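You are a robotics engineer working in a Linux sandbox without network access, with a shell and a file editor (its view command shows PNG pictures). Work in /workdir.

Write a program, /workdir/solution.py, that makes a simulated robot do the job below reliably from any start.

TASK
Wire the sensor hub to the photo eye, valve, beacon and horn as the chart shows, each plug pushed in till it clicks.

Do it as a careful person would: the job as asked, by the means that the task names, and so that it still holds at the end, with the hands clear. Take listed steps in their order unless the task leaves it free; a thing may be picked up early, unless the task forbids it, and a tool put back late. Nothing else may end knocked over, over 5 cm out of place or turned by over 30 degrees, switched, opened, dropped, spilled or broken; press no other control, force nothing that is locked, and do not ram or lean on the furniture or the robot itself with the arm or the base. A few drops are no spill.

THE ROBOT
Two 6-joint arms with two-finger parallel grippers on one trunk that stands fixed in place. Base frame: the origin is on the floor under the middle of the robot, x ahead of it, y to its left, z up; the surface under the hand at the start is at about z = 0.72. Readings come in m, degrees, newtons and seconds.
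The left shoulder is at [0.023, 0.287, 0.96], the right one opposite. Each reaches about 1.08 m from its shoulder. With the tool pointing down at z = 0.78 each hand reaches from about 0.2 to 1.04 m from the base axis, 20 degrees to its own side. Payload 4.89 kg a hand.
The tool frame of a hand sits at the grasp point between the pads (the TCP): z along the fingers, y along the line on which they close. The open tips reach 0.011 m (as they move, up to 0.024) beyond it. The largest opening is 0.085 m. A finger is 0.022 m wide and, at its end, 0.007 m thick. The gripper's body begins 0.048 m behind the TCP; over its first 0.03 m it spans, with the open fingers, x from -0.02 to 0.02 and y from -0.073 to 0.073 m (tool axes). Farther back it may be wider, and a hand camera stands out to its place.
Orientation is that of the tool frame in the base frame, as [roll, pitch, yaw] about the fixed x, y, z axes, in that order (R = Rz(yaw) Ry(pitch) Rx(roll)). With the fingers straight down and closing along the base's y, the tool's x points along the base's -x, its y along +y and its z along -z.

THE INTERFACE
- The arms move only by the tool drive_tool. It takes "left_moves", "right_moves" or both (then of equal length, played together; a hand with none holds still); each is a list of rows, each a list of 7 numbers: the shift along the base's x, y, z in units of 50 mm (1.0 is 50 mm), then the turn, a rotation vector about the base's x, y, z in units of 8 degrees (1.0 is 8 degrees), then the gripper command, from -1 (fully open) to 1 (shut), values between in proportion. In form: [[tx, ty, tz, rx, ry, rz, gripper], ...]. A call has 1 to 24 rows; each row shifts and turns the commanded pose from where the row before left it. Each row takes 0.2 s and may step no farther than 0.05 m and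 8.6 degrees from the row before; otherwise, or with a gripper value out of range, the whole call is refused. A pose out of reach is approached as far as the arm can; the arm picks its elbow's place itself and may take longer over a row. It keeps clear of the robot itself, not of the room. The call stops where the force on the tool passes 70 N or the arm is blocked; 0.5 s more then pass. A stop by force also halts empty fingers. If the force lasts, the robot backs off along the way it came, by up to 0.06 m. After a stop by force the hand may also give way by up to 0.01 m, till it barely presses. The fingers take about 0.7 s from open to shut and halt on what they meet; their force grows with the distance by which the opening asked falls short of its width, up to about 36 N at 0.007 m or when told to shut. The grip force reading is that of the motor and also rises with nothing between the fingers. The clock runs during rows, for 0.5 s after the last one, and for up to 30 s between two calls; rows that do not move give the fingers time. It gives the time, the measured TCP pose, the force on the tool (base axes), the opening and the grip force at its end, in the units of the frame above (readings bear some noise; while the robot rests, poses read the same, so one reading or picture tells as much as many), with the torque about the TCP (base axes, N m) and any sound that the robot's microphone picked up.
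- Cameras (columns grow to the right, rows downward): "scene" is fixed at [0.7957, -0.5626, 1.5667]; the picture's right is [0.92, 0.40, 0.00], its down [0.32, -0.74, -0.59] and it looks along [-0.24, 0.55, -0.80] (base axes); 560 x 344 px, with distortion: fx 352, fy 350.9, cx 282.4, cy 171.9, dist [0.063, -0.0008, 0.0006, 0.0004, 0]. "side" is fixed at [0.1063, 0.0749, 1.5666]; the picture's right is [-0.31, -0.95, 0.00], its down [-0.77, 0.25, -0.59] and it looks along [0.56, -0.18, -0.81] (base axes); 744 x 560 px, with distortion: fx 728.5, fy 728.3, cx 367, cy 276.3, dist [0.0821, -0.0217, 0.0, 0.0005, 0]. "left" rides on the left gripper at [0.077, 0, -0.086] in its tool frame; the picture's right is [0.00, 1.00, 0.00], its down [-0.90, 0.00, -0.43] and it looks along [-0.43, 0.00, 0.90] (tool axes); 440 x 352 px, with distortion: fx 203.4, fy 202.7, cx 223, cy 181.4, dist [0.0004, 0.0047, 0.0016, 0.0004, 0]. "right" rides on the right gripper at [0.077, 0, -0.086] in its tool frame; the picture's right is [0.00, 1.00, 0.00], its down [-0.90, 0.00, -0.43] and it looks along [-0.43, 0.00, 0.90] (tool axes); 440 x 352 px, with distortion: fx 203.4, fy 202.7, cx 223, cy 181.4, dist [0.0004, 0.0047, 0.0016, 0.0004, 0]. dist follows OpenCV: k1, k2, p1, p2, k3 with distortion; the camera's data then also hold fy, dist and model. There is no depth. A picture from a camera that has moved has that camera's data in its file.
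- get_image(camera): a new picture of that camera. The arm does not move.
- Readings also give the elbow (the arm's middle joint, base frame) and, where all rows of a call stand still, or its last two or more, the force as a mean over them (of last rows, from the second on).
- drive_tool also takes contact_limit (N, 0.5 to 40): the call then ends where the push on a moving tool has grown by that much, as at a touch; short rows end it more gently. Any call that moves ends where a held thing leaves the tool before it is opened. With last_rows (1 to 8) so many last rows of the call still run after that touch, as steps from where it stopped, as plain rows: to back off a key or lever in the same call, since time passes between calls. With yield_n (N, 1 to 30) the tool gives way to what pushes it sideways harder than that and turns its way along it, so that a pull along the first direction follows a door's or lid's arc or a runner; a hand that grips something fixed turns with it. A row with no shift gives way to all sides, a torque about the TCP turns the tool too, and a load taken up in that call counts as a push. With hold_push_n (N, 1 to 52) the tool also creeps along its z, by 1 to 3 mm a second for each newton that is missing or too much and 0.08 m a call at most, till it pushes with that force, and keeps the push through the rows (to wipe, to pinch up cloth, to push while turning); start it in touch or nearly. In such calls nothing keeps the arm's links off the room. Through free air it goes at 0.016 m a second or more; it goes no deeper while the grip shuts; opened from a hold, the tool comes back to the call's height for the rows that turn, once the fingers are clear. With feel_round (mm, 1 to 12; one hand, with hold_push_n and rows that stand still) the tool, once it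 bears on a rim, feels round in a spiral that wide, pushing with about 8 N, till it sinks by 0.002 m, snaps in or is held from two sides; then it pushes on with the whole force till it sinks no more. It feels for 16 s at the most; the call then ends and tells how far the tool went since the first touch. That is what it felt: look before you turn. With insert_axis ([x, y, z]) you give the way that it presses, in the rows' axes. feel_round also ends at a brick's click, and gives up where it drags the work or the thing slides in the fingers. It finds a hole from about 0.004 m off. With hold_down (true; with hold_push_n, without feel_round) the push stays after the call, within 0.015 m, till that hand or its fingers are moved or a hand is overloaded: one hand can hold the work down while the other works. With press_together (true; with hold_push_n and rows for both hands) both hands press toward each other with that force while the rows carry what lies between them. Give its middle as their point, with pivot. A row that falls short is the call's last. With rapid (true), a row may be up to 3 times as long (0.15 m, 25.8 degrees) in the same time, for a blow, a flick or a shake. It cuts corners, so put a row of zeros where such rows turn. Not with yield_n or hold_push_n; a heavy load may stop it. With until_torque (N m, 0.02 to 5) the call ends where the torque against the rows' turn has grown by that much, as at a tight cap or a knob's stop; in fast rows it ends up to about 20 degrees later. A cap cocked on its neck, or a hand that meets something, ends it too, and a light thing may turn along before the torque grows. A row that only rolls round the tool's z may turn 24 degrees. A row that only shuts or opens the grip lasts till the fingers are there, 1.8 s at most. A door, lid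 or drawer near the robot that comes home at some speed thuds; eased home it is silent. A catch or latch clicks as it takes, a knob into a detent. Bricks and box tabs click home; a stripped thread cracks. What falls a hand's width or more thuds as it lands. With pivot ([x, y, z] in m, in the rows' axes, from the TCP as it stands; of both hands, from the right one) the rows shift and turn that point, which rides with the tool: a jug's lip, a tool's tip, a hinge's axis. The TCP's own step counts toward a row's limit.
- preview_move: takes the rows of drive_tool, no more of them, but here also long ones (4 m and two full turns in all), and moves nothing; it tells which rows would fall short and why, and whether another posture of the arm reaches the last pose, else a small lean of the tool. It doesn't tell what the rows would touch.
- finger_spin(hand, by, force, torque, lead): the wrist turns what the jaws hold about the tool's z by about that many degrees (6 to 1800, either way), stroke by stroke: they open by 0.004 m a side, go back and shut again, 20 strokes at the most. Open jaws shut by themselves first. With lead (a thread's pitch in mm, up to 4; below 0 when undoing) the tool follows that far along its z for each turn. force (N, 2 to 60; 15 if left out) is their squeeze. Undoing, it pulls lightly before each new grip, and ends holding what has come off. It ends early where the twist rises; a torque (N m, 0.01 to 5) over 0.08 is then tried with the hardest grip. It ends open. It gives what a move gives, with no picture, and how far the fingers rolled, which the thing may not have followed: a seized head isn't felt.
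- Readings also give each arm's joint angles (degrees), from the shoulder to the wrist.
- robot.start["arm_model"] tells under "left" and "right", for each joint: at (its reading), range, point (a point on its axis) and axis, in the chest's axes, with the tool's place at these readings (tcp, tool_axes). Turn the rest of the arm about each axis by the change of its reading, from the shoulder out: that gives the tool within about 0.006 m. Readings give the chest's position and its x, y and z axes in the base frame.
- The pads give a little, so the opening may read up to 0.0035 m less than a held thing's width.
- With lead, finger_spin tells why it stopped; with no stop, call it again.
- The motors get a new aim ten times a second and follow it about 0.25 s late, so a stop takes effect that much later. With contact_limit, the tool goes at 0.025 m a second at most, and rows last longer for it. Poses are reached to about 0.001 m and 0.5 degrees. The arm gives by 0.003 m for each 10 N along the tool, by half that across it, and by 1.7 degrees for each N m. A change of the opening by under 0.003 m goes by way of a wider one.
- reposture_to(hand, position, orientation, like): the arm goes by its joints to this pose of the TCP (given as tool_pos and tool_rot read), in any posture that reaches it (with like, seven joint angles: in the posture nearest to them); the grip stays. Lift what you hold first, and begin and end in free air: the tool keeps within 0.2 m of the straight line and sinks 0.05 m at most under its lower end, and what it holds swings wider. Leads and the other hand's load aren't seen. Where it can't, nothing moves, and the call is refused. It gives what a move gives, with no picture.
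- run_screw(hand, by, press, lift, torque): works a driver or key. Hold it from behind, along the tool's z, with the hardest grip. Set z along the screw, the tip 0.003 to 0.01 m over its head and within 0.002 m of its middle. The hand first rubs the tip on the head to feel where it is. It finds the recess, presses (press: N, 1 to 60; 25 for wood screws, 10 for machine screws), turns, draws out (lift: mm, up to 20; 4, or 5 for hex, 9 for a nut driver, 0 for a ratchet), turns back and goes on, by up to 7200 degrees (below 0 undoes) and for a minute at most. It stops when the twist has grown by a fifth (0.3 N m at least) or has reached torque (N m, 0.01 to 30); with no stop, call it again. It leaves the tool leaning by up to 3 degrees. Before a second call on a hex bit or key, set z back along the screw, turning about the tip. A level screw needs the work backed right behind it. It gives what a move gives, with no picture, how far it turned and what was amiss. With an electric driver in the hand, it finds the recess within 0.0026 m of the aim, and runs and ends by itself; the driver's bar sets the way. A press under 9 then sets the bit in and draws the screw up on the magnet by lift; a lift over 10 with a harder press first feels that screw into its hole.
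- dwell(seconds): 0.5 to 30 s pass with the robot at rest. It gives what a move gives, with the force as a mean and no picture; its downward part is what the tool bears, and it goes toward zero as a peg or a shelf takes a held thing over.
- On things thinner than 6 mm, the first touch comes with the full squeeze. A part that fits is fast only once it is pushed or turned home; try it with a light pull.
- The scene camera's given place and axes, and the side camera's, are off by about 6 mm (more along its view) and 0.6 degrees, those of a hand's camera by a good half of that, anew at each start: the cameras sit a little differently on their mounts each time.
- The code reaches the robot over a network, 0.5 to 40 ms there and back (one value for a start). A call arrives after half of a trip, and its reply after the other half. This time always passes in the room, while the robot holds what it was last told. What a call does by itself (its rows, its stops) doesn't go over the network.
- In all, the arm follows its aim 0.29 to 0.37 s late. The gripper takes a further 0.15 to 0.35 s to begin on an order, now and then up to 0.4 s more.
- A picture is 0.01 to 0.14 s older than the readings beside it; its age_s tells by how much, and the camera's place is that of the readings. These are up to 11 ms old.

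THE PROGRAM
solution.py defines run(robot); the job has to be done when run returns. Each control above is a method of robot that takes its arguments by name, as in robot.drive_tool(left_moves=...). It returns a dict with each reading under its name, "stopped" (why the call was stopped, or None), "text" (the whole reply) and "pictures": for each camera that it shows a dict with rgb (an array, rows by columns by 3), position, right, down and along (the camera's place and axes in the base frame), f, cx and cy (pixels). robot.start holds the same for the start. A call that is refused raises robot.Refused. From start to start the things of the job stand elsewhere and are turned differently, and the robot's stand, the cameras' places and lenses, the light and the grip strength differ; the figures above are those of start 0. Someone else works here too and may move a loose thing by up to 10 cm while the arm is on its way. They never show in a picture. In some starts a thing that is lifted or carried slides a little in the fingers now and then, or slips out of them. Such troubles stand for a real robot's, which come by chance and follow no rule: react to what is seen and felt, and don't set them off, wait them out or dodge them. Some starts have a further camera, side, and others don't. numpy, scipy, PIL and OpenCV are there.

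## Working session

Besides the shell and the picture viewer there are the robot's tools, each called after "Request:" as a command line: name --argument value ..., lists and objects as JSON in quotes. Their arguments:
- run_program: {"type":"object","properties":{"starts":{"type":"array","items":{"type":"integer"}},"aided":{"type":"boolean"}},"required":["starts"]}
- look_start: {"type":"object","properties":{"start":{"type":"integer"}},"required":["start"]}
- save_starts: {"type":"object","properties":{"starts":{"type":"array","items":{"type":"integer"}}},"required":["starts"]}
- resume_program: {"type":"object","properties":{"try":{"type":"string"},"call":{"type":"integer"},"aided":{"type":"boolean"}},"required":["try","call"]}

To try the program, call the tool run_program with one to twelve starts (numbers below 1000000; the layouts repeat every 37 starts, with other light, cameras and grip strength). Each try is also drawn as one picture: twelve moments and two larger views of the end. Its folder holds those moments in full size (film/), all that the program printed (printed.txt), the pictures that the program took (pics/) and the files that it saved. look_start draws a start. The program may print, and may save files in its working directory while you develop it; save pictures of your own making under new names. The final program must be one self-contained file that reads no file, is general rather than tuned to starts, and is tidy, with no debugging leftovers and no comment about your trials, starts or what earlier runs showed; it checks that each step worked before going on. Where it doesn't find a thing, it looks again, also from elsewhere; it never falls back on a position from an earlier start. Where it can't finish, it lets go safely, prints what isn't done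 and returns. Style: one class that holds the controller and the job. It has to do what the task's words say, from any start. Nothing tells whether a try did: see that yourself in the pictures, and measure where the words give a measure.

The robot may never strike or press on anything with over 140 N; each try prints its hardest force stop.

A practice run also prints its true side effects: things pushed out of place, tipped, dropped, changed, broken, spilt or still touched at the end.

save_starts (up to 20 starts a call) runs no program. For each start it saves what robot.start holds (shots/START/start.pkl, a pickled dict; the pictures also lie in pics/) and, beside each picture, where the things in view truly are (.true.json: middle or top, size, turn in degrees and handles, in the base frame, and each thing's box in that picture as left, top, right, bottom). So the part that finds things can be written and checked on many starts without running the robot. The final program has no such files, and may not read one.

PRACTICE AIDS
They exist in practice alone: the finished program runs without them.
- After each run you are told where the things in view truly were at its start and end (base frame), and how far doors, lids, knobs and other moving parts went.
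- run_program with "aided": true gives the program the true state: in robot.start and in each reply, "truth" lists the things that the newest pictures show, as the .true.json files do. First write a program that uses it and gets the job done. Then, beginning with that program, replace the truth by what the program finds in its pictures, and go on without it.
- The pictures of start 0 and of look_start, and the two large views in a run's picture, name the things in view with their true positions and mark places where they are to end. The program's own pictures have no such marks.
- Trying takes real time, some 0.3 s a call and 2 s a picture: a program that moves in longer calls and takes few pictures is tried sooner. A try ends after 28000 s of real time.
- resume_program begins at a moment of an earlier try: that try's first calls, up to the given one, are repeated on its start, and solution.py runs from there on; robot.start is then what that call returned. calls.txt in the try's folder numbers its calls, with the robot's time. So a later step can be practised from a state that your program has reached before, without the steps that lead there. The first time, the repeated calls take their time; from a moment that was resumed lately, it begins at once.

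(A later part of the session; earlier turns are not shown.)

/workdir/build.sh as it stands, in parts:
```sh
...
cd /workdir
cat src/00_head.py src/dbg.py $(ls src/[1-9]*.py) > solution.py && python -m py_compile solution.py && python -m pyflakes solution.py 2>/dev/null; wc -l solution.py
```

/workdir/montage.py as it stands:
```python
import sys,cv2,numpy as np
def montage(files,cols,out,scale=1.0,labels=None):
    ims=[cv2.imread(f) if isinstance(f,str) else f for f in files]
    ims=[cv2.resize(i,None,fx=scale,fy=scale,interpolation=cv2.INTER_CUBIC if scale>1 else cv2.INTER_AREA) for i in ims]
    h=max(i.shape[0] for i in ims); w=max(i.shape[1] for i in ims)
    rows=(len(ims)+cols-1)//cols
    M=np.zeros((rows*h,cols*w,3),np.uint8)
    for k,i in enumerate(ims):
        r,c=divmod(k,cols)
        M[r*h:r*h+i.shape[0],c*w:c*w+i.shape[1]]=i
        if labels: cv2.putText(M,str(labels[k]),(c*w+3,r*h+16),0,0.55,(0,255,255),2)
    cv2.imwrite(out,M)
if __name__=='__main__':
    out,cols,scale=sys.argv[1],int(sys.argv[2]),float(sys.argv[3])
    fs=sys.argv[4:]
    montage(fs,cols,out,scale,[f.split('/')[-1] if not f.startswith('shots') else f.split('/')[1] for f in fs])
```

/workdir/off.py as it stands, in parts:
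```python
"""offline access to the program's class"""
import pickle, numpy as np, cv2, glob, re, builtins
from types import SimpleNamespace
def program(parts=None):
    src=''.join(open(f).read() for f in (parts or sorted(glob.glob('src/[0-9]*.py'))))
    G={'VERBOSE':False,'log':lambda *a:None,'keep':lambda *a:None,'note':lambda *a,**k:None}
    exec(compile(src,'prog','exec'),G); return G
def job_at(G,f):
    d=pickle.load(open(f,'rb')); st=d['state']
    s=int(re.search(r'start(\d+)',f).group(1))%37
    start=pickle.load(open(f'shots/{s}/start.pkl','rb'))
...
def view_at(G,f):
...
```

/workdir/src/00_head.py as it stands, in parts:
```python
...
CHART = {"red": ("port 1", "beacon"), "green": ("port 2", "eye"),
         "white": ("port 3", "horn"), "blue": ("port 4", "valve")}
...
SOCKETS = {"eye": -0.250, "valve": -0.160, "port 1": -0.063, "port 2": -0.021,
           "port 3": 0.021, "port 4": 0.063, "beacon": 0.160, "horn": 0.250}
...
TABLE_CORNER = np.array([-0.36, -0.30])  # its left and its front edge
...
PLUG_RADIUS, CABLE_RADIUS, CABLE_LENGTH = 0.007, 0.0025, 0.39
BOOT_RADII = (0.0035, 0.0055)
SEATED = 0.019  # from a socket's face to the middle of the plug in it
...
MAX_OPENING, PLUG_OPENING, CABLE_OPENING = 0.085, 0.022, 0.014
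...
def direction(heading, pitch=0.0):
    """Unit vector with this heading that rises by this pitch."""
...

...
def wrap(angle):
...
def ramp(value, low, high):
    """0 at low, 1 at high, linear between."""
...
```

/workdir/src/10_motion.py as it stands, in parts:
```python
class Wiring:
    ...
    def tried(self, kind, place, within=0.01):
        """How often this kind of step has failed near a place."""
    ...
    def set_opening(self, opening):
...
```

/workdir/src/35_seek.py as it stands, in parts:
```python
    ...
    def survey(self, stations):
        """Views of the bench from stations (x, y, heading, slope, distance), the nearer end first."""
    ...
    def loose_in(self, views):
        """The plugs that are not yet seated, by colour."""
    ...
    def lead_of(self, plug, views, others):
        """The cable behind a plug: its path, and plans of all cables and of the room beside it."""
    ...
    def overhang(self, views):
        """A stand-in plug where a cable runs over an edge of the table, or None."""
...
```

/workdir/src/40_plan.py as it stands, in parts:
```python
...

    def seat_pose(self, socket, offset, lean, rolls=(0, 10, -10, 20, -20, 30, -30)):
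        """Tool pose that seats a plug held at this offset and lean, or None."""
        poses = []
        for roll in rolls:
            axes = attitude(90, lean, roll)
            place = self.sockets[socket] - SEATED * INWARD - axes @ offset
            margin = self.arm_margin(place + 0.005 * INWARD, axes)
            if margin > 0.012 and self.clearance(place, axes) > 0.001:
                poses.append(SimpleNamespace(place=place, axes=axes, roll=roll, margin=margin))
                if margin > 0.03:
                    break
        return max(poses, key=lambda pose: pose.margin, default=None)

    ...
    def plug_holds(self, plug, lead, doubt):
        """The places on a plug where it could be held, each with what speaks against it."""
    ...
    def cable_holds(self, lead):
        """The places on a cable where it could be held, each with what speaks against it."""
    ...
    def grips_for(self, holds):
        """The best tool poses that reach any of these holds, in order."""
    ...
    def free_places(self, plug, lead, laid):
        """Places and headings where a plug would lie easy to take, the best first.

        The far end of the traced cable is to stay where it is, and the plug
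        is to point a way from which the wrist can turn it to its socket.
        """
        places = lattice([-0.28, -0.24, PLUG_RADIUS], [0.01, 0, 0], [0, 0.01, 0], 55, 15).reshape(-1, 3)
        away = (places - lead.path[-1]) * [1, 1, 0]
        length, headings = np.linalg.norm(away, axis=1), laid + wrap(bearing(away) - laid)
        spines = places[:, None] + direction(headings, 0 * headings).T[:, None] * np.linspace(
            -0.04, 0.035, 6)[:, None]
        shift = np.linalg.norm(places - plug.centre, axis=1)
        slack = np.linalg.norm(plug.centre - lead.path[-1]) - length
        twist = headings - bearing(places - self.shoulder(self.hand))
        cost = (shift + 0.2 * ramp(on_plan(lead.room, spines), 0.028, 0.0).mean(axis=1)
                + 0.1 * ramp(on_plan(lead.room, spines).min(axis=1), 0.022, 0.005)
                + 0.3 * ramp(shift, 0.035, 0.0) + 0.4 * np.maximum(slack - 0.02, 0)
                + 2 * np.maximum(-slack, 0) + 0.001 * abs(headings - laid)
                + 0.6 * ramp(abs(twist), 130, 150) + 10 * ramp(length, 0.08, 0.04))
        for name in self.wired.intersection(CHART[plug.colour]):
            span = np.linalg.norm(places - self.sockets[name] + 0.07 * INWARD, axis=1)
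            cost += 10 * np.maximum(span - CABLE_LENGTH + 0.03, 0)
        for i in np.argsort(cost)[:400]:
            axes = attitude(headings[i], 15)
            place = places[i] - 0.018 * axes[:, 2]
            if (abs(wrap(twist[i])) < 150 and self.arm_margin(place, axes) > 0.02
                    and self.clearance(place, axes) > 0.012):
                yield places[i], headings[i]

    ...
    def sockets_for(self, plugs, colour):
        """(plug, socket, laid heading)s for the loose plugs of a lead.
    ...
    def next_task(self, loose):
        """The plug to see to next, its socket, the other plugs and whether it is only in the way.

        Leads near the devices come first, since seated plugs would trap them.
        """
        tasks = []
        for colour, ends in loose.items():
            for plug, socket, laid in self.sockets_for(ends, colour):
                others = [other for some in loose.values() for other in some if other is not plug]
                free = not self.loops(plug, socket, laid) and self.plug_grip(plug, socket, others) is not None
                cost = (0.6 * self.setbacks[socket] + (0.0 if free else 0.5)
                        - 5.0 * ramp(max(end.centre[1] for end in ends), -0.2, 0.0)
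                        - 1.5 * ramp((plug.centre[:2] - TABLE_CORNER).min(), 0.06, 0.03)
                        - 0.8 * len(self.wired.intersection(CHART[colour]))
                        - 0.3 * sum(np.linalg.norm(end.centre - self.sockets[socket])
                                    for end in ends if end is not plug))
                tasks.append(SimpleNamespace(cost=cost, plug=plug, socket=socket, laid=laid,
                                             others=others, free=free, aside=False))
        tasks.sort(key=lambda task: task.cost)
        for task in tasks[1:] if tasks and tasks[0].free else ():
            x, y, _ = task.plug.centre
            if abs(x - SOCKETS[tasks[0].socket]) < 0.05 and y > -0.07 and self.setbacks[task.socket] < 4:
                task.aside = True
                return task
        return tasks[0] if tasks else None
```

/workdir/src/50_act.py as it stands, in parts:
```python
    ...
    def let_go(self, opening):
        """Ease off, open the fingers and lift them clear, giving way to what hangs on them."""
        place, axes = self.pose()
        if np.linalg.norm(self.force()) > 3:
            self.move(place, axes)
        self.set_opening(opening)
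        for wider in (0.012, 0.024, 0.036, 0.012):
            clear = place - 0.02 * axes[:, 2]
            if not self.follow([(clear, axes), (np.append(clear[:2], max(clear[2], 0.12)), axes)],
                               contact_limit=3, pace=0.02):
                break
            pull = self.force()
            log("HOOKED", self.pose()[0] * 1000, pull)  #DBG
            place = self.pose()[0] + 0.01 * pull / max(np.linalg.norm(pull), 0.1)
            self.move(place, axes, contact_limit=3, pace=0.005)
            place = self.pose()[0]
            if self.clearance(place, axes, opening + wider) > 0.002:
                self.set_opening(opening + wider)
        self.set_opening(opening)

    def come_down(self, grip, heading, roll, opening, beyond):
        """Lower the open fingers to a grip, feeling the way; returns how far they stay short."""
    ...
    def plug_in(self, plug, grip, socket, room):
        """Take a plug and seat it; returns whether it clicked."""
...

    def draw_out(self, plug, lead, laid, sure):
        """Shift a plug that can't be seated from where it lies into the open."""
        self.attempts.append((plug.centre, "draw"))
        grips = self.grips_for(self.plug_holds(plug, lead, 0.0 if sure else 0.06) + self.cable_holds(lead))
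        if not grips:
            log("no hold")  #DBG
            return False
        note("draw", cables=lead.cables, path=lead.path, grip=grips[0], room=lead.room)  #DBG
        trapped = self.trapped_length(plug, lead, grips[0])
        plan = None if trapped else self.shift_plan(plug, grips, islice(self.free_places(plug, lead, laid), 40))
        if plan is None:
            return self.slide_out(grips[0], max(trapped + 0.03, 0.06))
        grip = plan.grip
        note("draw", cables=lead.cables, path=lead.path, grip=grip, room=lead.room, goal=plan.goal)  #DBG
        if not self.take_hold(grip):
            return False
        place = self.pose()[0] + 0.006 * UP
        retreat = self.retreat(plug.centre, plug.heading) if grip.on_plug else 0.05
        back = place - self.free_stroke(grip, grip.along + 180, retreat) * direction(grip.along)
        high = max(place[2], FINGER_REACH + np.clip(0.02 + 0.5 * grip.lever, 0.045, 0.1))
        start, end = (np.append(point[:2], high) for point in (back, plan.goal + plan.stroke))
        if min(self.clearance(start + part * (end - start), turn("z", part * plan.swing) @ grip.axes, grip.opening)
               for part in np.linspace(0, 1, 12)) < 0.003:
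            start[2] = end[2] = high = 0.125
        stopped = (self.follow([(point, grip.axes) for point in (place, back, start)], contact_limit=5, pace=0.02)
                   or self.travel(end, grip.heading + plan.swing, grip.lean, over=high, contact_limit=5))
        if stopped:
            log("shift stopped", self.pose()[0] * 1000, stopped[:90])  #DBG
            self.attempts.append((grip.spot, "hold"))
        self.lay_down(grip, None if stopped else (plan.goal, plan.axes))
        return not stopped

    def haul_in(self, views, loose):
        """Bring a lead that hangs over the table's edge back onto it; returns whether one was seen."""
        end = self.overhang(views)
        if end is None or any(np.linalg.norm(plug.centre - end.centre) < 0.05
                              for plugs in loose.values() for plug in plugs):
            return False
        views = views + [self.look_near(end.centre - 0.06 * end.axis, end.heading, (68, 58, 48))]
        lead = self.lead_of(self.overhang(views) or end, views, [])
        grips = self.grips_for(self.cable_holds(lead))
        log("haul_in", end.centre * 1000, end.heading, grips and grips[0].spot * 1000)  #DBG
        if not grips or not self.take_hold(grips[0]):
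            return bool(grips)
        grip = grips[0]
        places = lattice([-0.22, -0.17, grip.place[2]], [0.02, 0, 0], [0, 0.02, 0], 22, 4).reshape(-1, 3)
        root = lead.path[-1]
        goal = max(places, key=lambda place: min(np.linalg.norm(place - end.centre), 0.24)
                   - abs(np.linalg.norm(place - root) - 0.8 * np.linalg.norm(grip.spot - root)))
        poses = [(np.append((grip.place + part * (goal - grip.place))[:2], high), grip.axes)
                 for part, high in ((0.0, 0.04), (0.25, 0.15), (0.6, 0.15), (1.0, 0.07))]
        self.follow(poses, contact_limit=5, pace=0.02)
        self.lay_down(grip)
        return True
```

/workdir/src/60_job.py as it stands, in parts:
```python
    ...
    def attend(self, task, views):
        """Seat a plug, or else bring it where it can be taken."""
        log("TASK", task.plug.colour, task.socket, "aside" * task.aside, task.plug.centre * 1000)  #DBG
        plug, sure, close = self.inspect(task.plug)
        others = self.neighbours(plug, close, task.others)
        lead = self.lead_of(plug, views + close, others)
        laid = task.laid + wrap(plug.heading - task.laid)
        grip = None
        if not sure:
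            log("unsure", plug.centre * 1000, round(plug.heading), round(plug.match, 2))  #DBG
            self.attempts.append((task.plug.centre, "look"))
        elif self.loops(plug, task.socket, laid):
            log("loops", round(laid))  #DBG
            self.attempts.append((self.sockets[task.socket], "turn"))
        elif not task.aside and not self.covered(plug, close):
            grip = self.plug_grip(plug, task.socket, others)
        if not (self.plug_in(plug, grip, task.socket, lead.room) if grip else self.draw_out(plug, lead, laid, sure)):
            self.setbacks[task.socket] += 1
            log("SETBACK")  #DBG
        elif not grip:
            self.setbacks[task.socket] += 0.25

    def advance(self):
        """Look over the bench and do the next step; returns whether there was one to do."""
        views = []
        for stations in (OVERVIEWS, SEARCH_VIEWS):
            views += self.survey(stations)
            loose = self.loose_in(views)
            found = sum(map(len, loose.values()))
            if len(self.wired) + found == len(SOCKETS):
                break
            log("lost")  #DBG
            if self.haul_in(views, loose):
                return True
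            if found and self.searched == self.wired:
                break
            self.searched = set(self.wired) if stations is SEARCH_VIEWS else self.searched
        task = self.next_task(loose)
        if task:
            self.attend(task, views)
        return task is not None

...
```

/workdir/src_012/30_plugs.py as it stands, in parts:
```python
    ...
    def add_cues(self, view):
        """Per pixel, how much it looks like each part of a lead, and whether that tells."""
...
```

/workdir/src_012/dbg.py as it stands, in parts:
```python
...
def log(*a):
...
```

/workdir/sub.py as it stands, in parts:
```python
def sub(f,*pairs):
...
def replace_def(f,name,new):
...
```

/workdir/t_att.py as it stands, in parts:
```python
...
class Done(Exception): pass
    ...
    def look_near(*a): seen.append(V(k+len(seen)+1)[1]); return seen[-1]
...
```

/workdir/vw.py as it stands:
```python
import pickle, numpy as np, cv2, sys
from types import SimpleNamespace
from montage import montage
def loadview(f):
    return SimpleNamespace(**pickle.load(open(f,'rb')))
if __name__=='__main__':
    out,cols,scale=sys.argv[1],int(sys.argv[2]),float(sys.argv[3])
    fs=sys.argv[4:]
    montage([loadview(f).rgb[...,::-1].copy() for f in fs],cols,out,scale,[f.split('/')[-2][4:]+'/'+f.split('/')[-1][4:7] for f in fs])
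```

View /workdir/runs/013_start0/film.png

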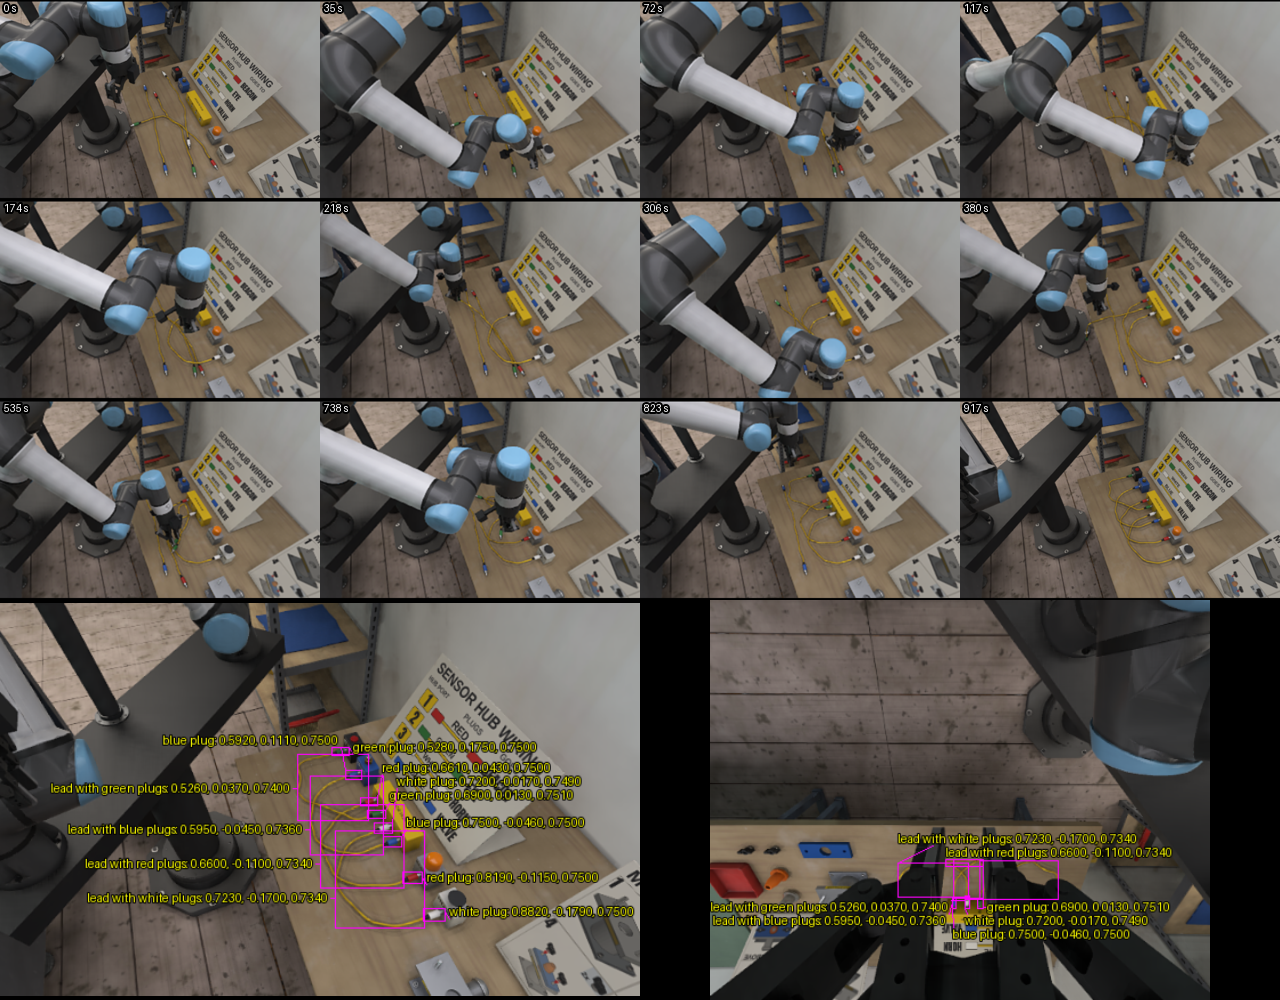

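```bash
cd /workdir && python vw.py /tmp/a.png 4 1.0 runs/013_start0/view{023,027,037,043,044,045,047,048,049,050,057,071}.pkl; awk '/^VIEW 48/,/^VIEW 49/' runs/013_start0/log.txt | cut -c1-150
```

```text
VIEW 48
haul_in [  87.5 -311.9    0. ] 300 [  71.5 -267.9    0. ]
drive 435.3 [  71.  -267.1   80. ] [ 0.4 -0.5  0.4] 0.0142  
drive 437.4 [  72.3 -266.7   44.3] [-0.6 -0.6  0.7] 0.0142  
drive 439.9 [  72.  -267.7   25. ] [ 0.1 -0.1  0.6] 0.0142 stopped in row 8 (right hand): the force on the tool changed by as muc 
drive 441.3 [  72.  -267.7   25. ] [-0.3  0.   0. ] 0.0035  
drive 455.7 [-100.9 -110.2   68.5] [-1.  -0.4  0.1] 0.0035  
drive 457.9 [-101.2 -110.    27.8] [-0.9 -0.2  0.7] 0.0035  
drive 459.2 [-101.2 -110.    27.8] [ 0.4 -0.  -0.1] 0.014  
drive 463.5 [-101.9 -109.7  120.6] [-0.1 -0.4 -0.1] 0.0143  
drive 468.9 [-166.4 -152.6  252.2] [ 0.4  0.2 -0.2] 0.0138  ['heard: pop']
drive 470.2 [-169.9 -154.   257.3] [0.8 1.3 0.1] 0.0138  
VIEW 49
```

View /tmp/a.png

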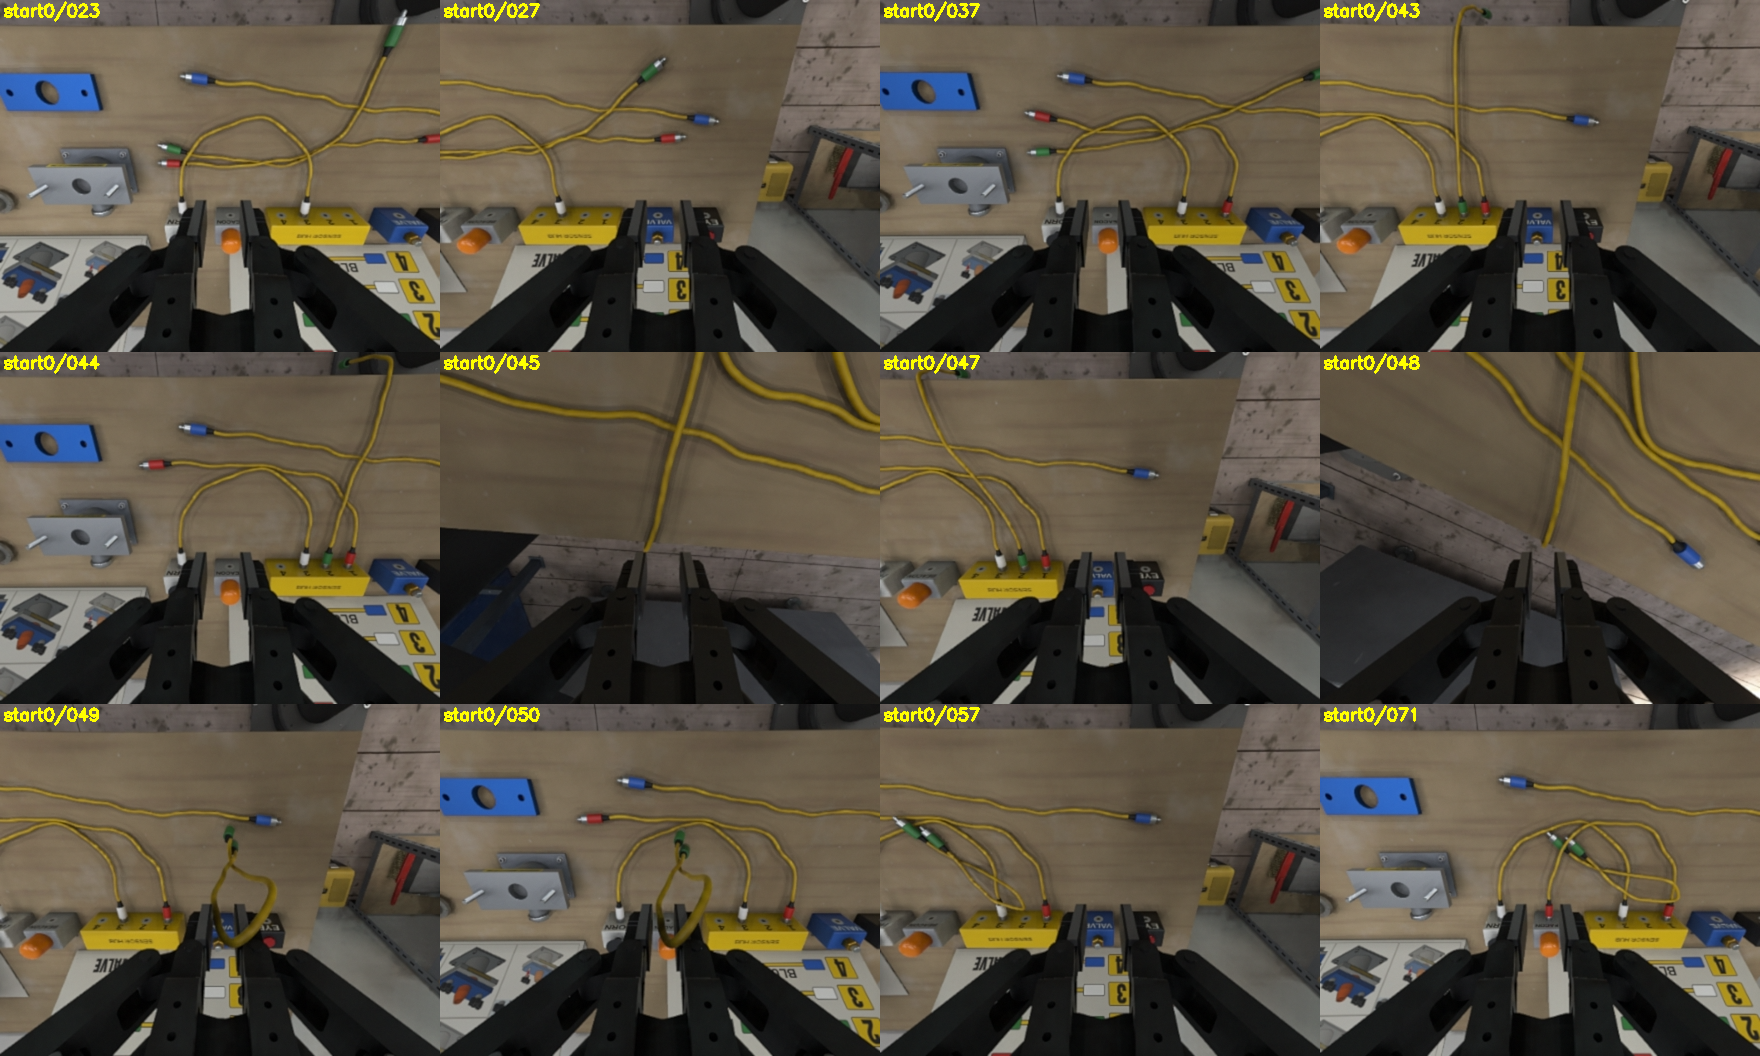

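```bash
cd /workdir && awk '/^VIEW 16/,/^VIEW 19/' runs/013_start36/log.txt | cut -c1-170;  awk '/^VIEW 28/,/^VIEW 29/' runs/013_start34/log.txt | cut -c1-150; grep -A1 "^VIEW 30$" runs/013_start34/log.txt; python vw.py /tmp/a.png 4 1.0 runs/013_start36/view{016,017,018,019}.pkl runs/013_start34/view{026,027,028,029}.pkl
```

```text
VIEW 16
inspect blue [296.2 -50.1   7.1] 0.5 1.1 0.9
  flat [296.1 -50.1   7. ] 0.9 0.0 0.9
survey [('red', [306.0, -156.0], 356, 0.94), ('blue', [296.0, -50.0], 0, 0.94)]
drive 93.3 [290.5 -55.9  82.9] [0.4 0.4 0.6] 0.0224  
drive 95.3 [291.3 -54.5  47.5] [-0.1  0.1 -0.1] 0.0224  
drive 97.3 [293.1 -52.6  29.1] [-0.4 -0.  -0.6] 0.0224  
take 1.1 1.3 8 7
drive 98.5 [293.4 -51.4  29.2] [ 0.4 -0.4  0.8] 0.0145  
VIEW 17
held -20.5 1.0 0.0145
drive 101.8 [279.5 -50.7  73.6] [ 0.4 -1.3 -1.7] 0.0145 stopped in row 4 (right hand): the force on the tool changed by as muc 
VIEW 18
held -26.5 1.0 0.0145
drive 103.2 [278.  -70.8  72.9] [ 0.8  0.1 -1.2] 0.0145  
drive 105.0 [278.7 -99.2  83.2] [-0.4 -0.3 -0.7] 0.0145  
drive 108.0 [278.9 -98.3  33.6] [0.7 0.7 0.5] 0.0143 stopped in row 11 (right hand): the force on the tool changed by as mu 
drive 109.0 [278.9 -98.4  33.6] [ 0.6  0.3 -0.2] 0.022  
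drive 113.1 [ 275.5 -101.9  119.2] [-0.4 -0.2 -0.4] 0.0225  
SETBACK
drive 116.9 [ 170.1 -153.4  257.2] [0.2 0.9 0.1] 0.0225  
VIEW 19
VIEW 28
inspect red [-126.  -150.6    6.3] 152.0 -2.6 0.64
  flat [-126.2 -150.9    7. ] 153.2 -0.0 0.64
survey [('red', [-126.0, -151.0], 153, 0.82), ('green', [-168.0, -240.0], 184, 0.9)]
drive 184.8 [-122.7 -150.1   81. ] [ 0.1 -0.4  0.4] 0.0216  
drive 186.8 [-122.8 -151.3   45.1] [ 0.2 -0.4  0.5] 0.0216  
drive 188.8 [-125.2 -150.5   27. ] [-1.   0.6  1.9] 0.0216  
take 1.7 3.8 3 0
drive 191.5 [-124.9 -151.2   27.2] [-1.1 -2.1  6. ] 0.0036  
  width 0.0036
drive 192.3 [-125.  -151.3   27.2] [-0.3 -1.4  6. ] 0.0036  
drive 194.3 [-125.  -151.4   27.3] [-0.6  0.4  0.7] 0.0216  
drive 198.7 [-124.4 -151.6  120.7] [-0.6 -0.4  0.4] 0.0216  
SETBACK
drive 201.9 [-169.6 -151.7  257.1] [-0.   0.7  0. ] 0.0216  
VIEW 29
VIEW 30
survey [('red', [297.0, -164.0], 19, 0.86), ('red', [-97.0, -118.0], 132, 0.83), ('green', [273.0, -211.0], 5, 0.89), ('green', [-167.0, -239.0], 183, 0.88), ('blue', [149.0, -244.0], 337, 0.89)]
```

View /tmp/a.png

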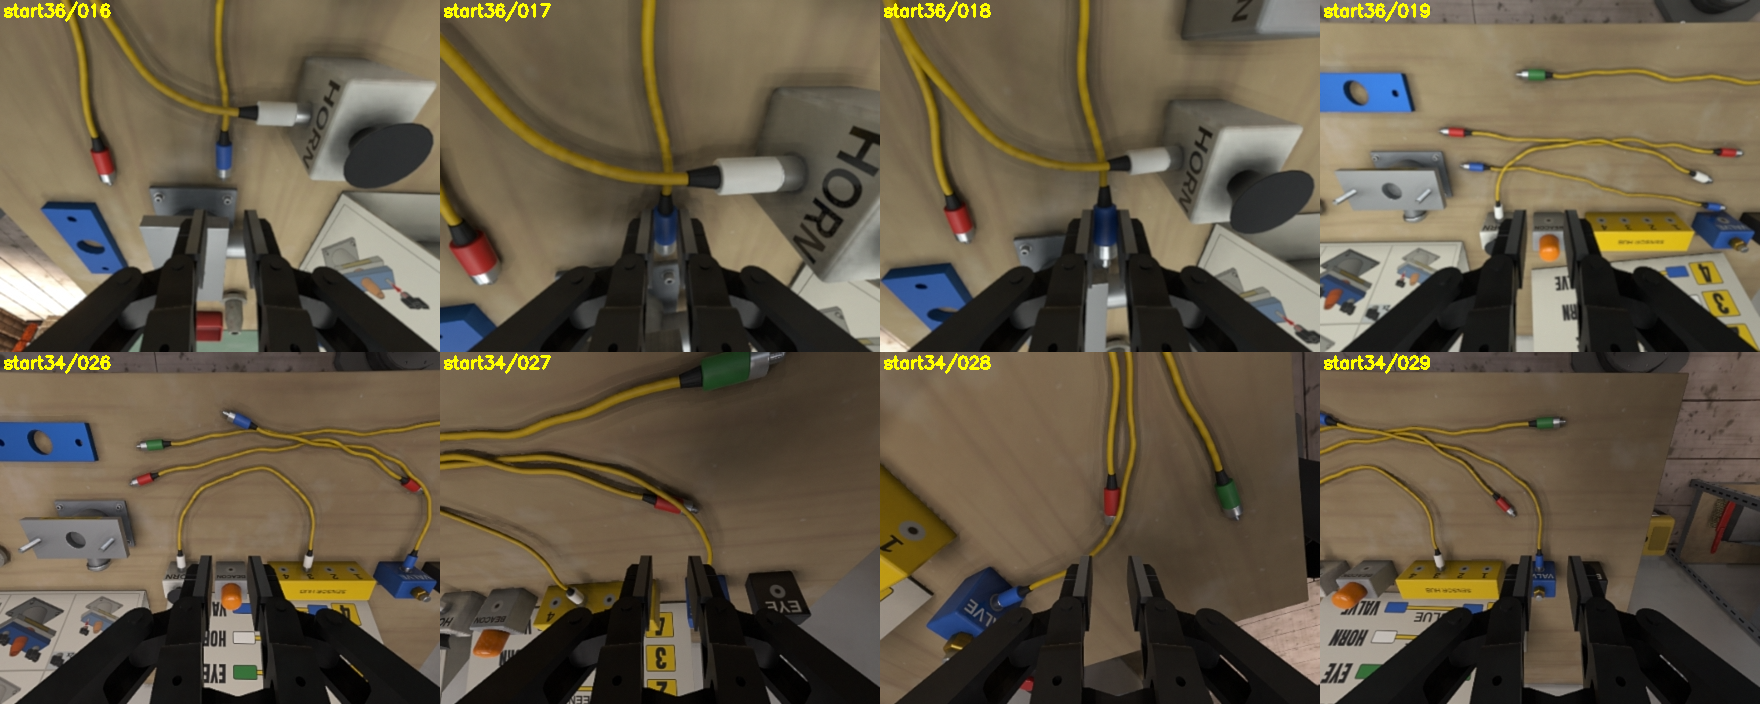

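```bash
cd /workdir && python - <<'E'
from sub import *
sub('50_act.py',
('''                self.set_opening(opening + wider)
        self.set_opening(opening)
''','''                self.set_opening(opening + wider)
        self.set_opening(0.05)
        self.opening[self.hand] = PLUG_OPENING
'''),
('''"""Ease off, open the fingers and lift them clear, giving way to what hangs on them."""''',
'''"""Ease off, open the fingers and lift them clear, giving way to what hangs on them.

        Once up they open wide, which drops a cable that has jammed between them.
        """'''),
('''    def draw_out(self, plug, lead, laid, sure):
        """Shift a plug that can't be seated from where it lies into the open."""
        self.attempts.append((plug.centre, "draw"))
        grips = self.grips_for(self.plug_holds(plug, lead, 0.0 if sure else 0.06) + self.cable_holds(lead))
''','''    def draw_out(self, plug, lead, laid, holds):
        """Shift a plug that can't be seated from where it lies into the open, by one of the holds."""
        self.attempts.append((plug.centre, "draw"))
        grips = self.grips_for(holds)
'''),
('if grip.on_plug else 0.05\n','if grip.on_plug else np.clip(0.6 * grip.lever, 0.05, 0.1)\n'),
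('np.clip(0.02 + 0.5 * grip.lever, 0.045, 0.1))','np.clip(grip.lever - 0.015, 0.045, 0.2))'),
('start[2] = end[2] = high = 0.125','start[2] = end[2] = high = max(high, 0.125)'))
replace_def('50_act.py','haul_in','''
    def haul_in(self, views, loose):
        """Bring a lead that hangs over the table's edge back onto it; returns whether one was seen."""
        end = self.overhang(views)
        if (end is None or self.tried("haul", end.centre, 0.05) > 3
                or any(np.linalg.norm(plug.centre - end.centre) < 0.05 for some in loose.values() for plug in some)):
            return False
        self.attempts.append((end.centre, "haul"))
        views = views + [self.look_near(end.centre - 0.06 * end.axis, end.heading, (68, 58, 48))]
        end = self.overhang(views) or end
        lead = self.lead_of(end, views, [plug for some in loose.values() for plug in some])
        holds = self.cable_holds(lead)
        for hold in holds:
            hold.lever += HANGING_LENGTH
        end.centre = end.centre + HANGING_LENGTH * end.axis
        placed = self.wired.union(socket for colour, some in loose.items()
                                  for _, socket, _ in self.sockets_for(some, colour))
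        end.colour, socket = next((colour, name) for colour in CHART for name in CHART[colour] if name not in placed)
        straight = 180 * (socket == min(CHART[end.colour], key=SOCKETS.get))
        log("haul_in", end.centre * 1000, end.heading, socket)  #DBG
        self.draw_out(end, lead, straight + wrap(end.heading - straight), holds)
        return True
''')
sub('00_head.py',('BOOT_RADII =','HANGING_LENGTH = 0.12  # how far a lead that runs over an edge is taken to hang down\nBOOT_RADII ='))
sub('60_job.py',
('''        if not (self.plug_in(plug, grip, task.socket, lead.room) if grip else self.draw_out(plug, lead, laid, sure)):
            self.setbacks[task.socket] += 1
            log("SETBACK")  #DBG
        elif not grip:
            self.setbacks[task.socket] += 0.25
''','''        if grip:
            setback = 0 if self.plug_in(plug, grip, task.socket, lead.room) else 1
        else:
            holds = self.plug_holds(plug, lead, 0.0 if sure else 0.06) + self.cable_holds(lead)
            setback = 0.25 if self.draw_out(plug, lead, laid, holds) else 1
        self.setbacks[task.socket] += setback
        log("SETBACK") if setback == 1 else 0  #DBG
'''),
('''            views += self.survey(stations)
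''','''            views += self.survey(stations)
            if self.popped:
                return True
'''))
sub('40_plan.py',
('''                        - 1.5 * ramp((plug.centre[:2] - TABLE_CORNER).min(), 0.06, 0.03)
''','''                        - 1.5 * self.brink(plug.centre, plug.axis)
'''),
('''                        - 0.3 * sum(np.linalg.norm(end.centre - self.sockets[socket])
                                    for end in ends if end is not plug))
''','''                        - 1.25 * sum(np.linalg.norm(end.centre - self.sockets[socket])
                                     - np.linalg.norm(plug.centre - self.sockets[name])
                                     for end, name, _ in pairs if end is not plug))
'''),
('''            for plug, socket, laid in self.sockets_for(ends, colour):
''','''            pairs = self.sockets_for(ends, colour)
            for plug, socket, laid in pairs:
'''),
('''        Leads near the devices come first, since seated plugs would trap them.
''','''        Leads near the devices come first, since seated plugs would trap them;
        of a lead's ends, the one that pulls it on the way rather than pushes it.
'''),
('''        spines = places[:, None] + direction(headings, 0 * headings).T[:, None] * np.linspace(
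            -0.04, 0.035, 6)[:, None]
''','''        pointing = direction(headings, 0 * headings).T
        spines = places[:, None] + pointing[:, None] * np.linspace(-0.04, 0.035, 6)[:, None]
'''),
('''+ 0.6 * ramp(abs(twist), 130, 150) + 10''','''+ 0.2 * self.brink(places, pointing) + 0.6 * ramp(abs(twist), 130, 150) + 10'''),
('''    def seat_pose(self''','''    def brink(self, centres, axes):
        """How near plugs are to sliding off the table, from 0 to 1."""
        ahead = centres + 0.06 * axes + 0.02
        return ramp((np.minimum(centres, ahead)[..., :2] - TABLE_CORNER).min(axis=-1), 0.06, 0.03)

    def seat_pose(self'''))
E
./build.sh; cat > t_over.py <<'E'
from off import *
np.set_printoptions(precision=1,suppress=True,linewidth=200)
G=program(); G['log']=print
for run,ks,n in (('013_start0',(43,44),45),('013_start0',(46,47),48),('011_start0',(53,54),54)):
    vs=[]
    for k in ks+(n,):
        job,v=view_at(G,f'runs/{run}/view{k:03d}.pkl'); job.add_cues(v); vs.append(v)
    job.look_near=lambda *a:vs[2]; job.take_hold=lambda g:False
    print(job.haul_in(vs[:2],job.loose_in(vs[:2])))
E
python t_over.py; python t_att.py 013_start0:24 013_start19:18 | cut -c1-150
```

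```text
1453 solution.py
survey [('red', [276.0, -185.0], 4, 0.85), ('blue', [-231.0, -175.0], 173, 0.88), ('blue', [207.0, -234.0], 351, 0.88)]
haul_in [ -76.8 -432.8    0. ] 260 eye
draw_out [ -47.1 -267.5    0. ] 82 0 168 to [-210. -230.    7.] 209
True
survey [('red', [277.0, -184.0], 4, 0.83), ('blue', [-230.0, -174.0], 173, 0.88), ('blue', [207.0, -234.0], 351, 0.87)]
haul_in [ 115.  -430.1    0. ] 285 eye
draw_out [  71.5 -267.9    0. ] 106 0 168 to [-170. -230.    7.] 204
True
survey []
haul_in [ -68.9 -426.4    0. ] 250 eye
draw_out [ -12.4 -268.2    0. ] 70 0 168 to [-120. -230.    7.] 209
True
013_start0:24 laid 261
    TASK green eye  [ -59.1 -282.9    6.9]
    loops 261
    draw_out [ -59.  -283.5    7. ] 441 0 0 to [-140. -230.    7.] 216
    2.4s
013_start19:18 laid -192
    TASK white horn  [-237.1  -16.5    7. ]
    loops -193
    draw_out [-118.3  -41.8    0. ] 350 0 122 to [  20. -150.    7.] -55
    11.3s
```

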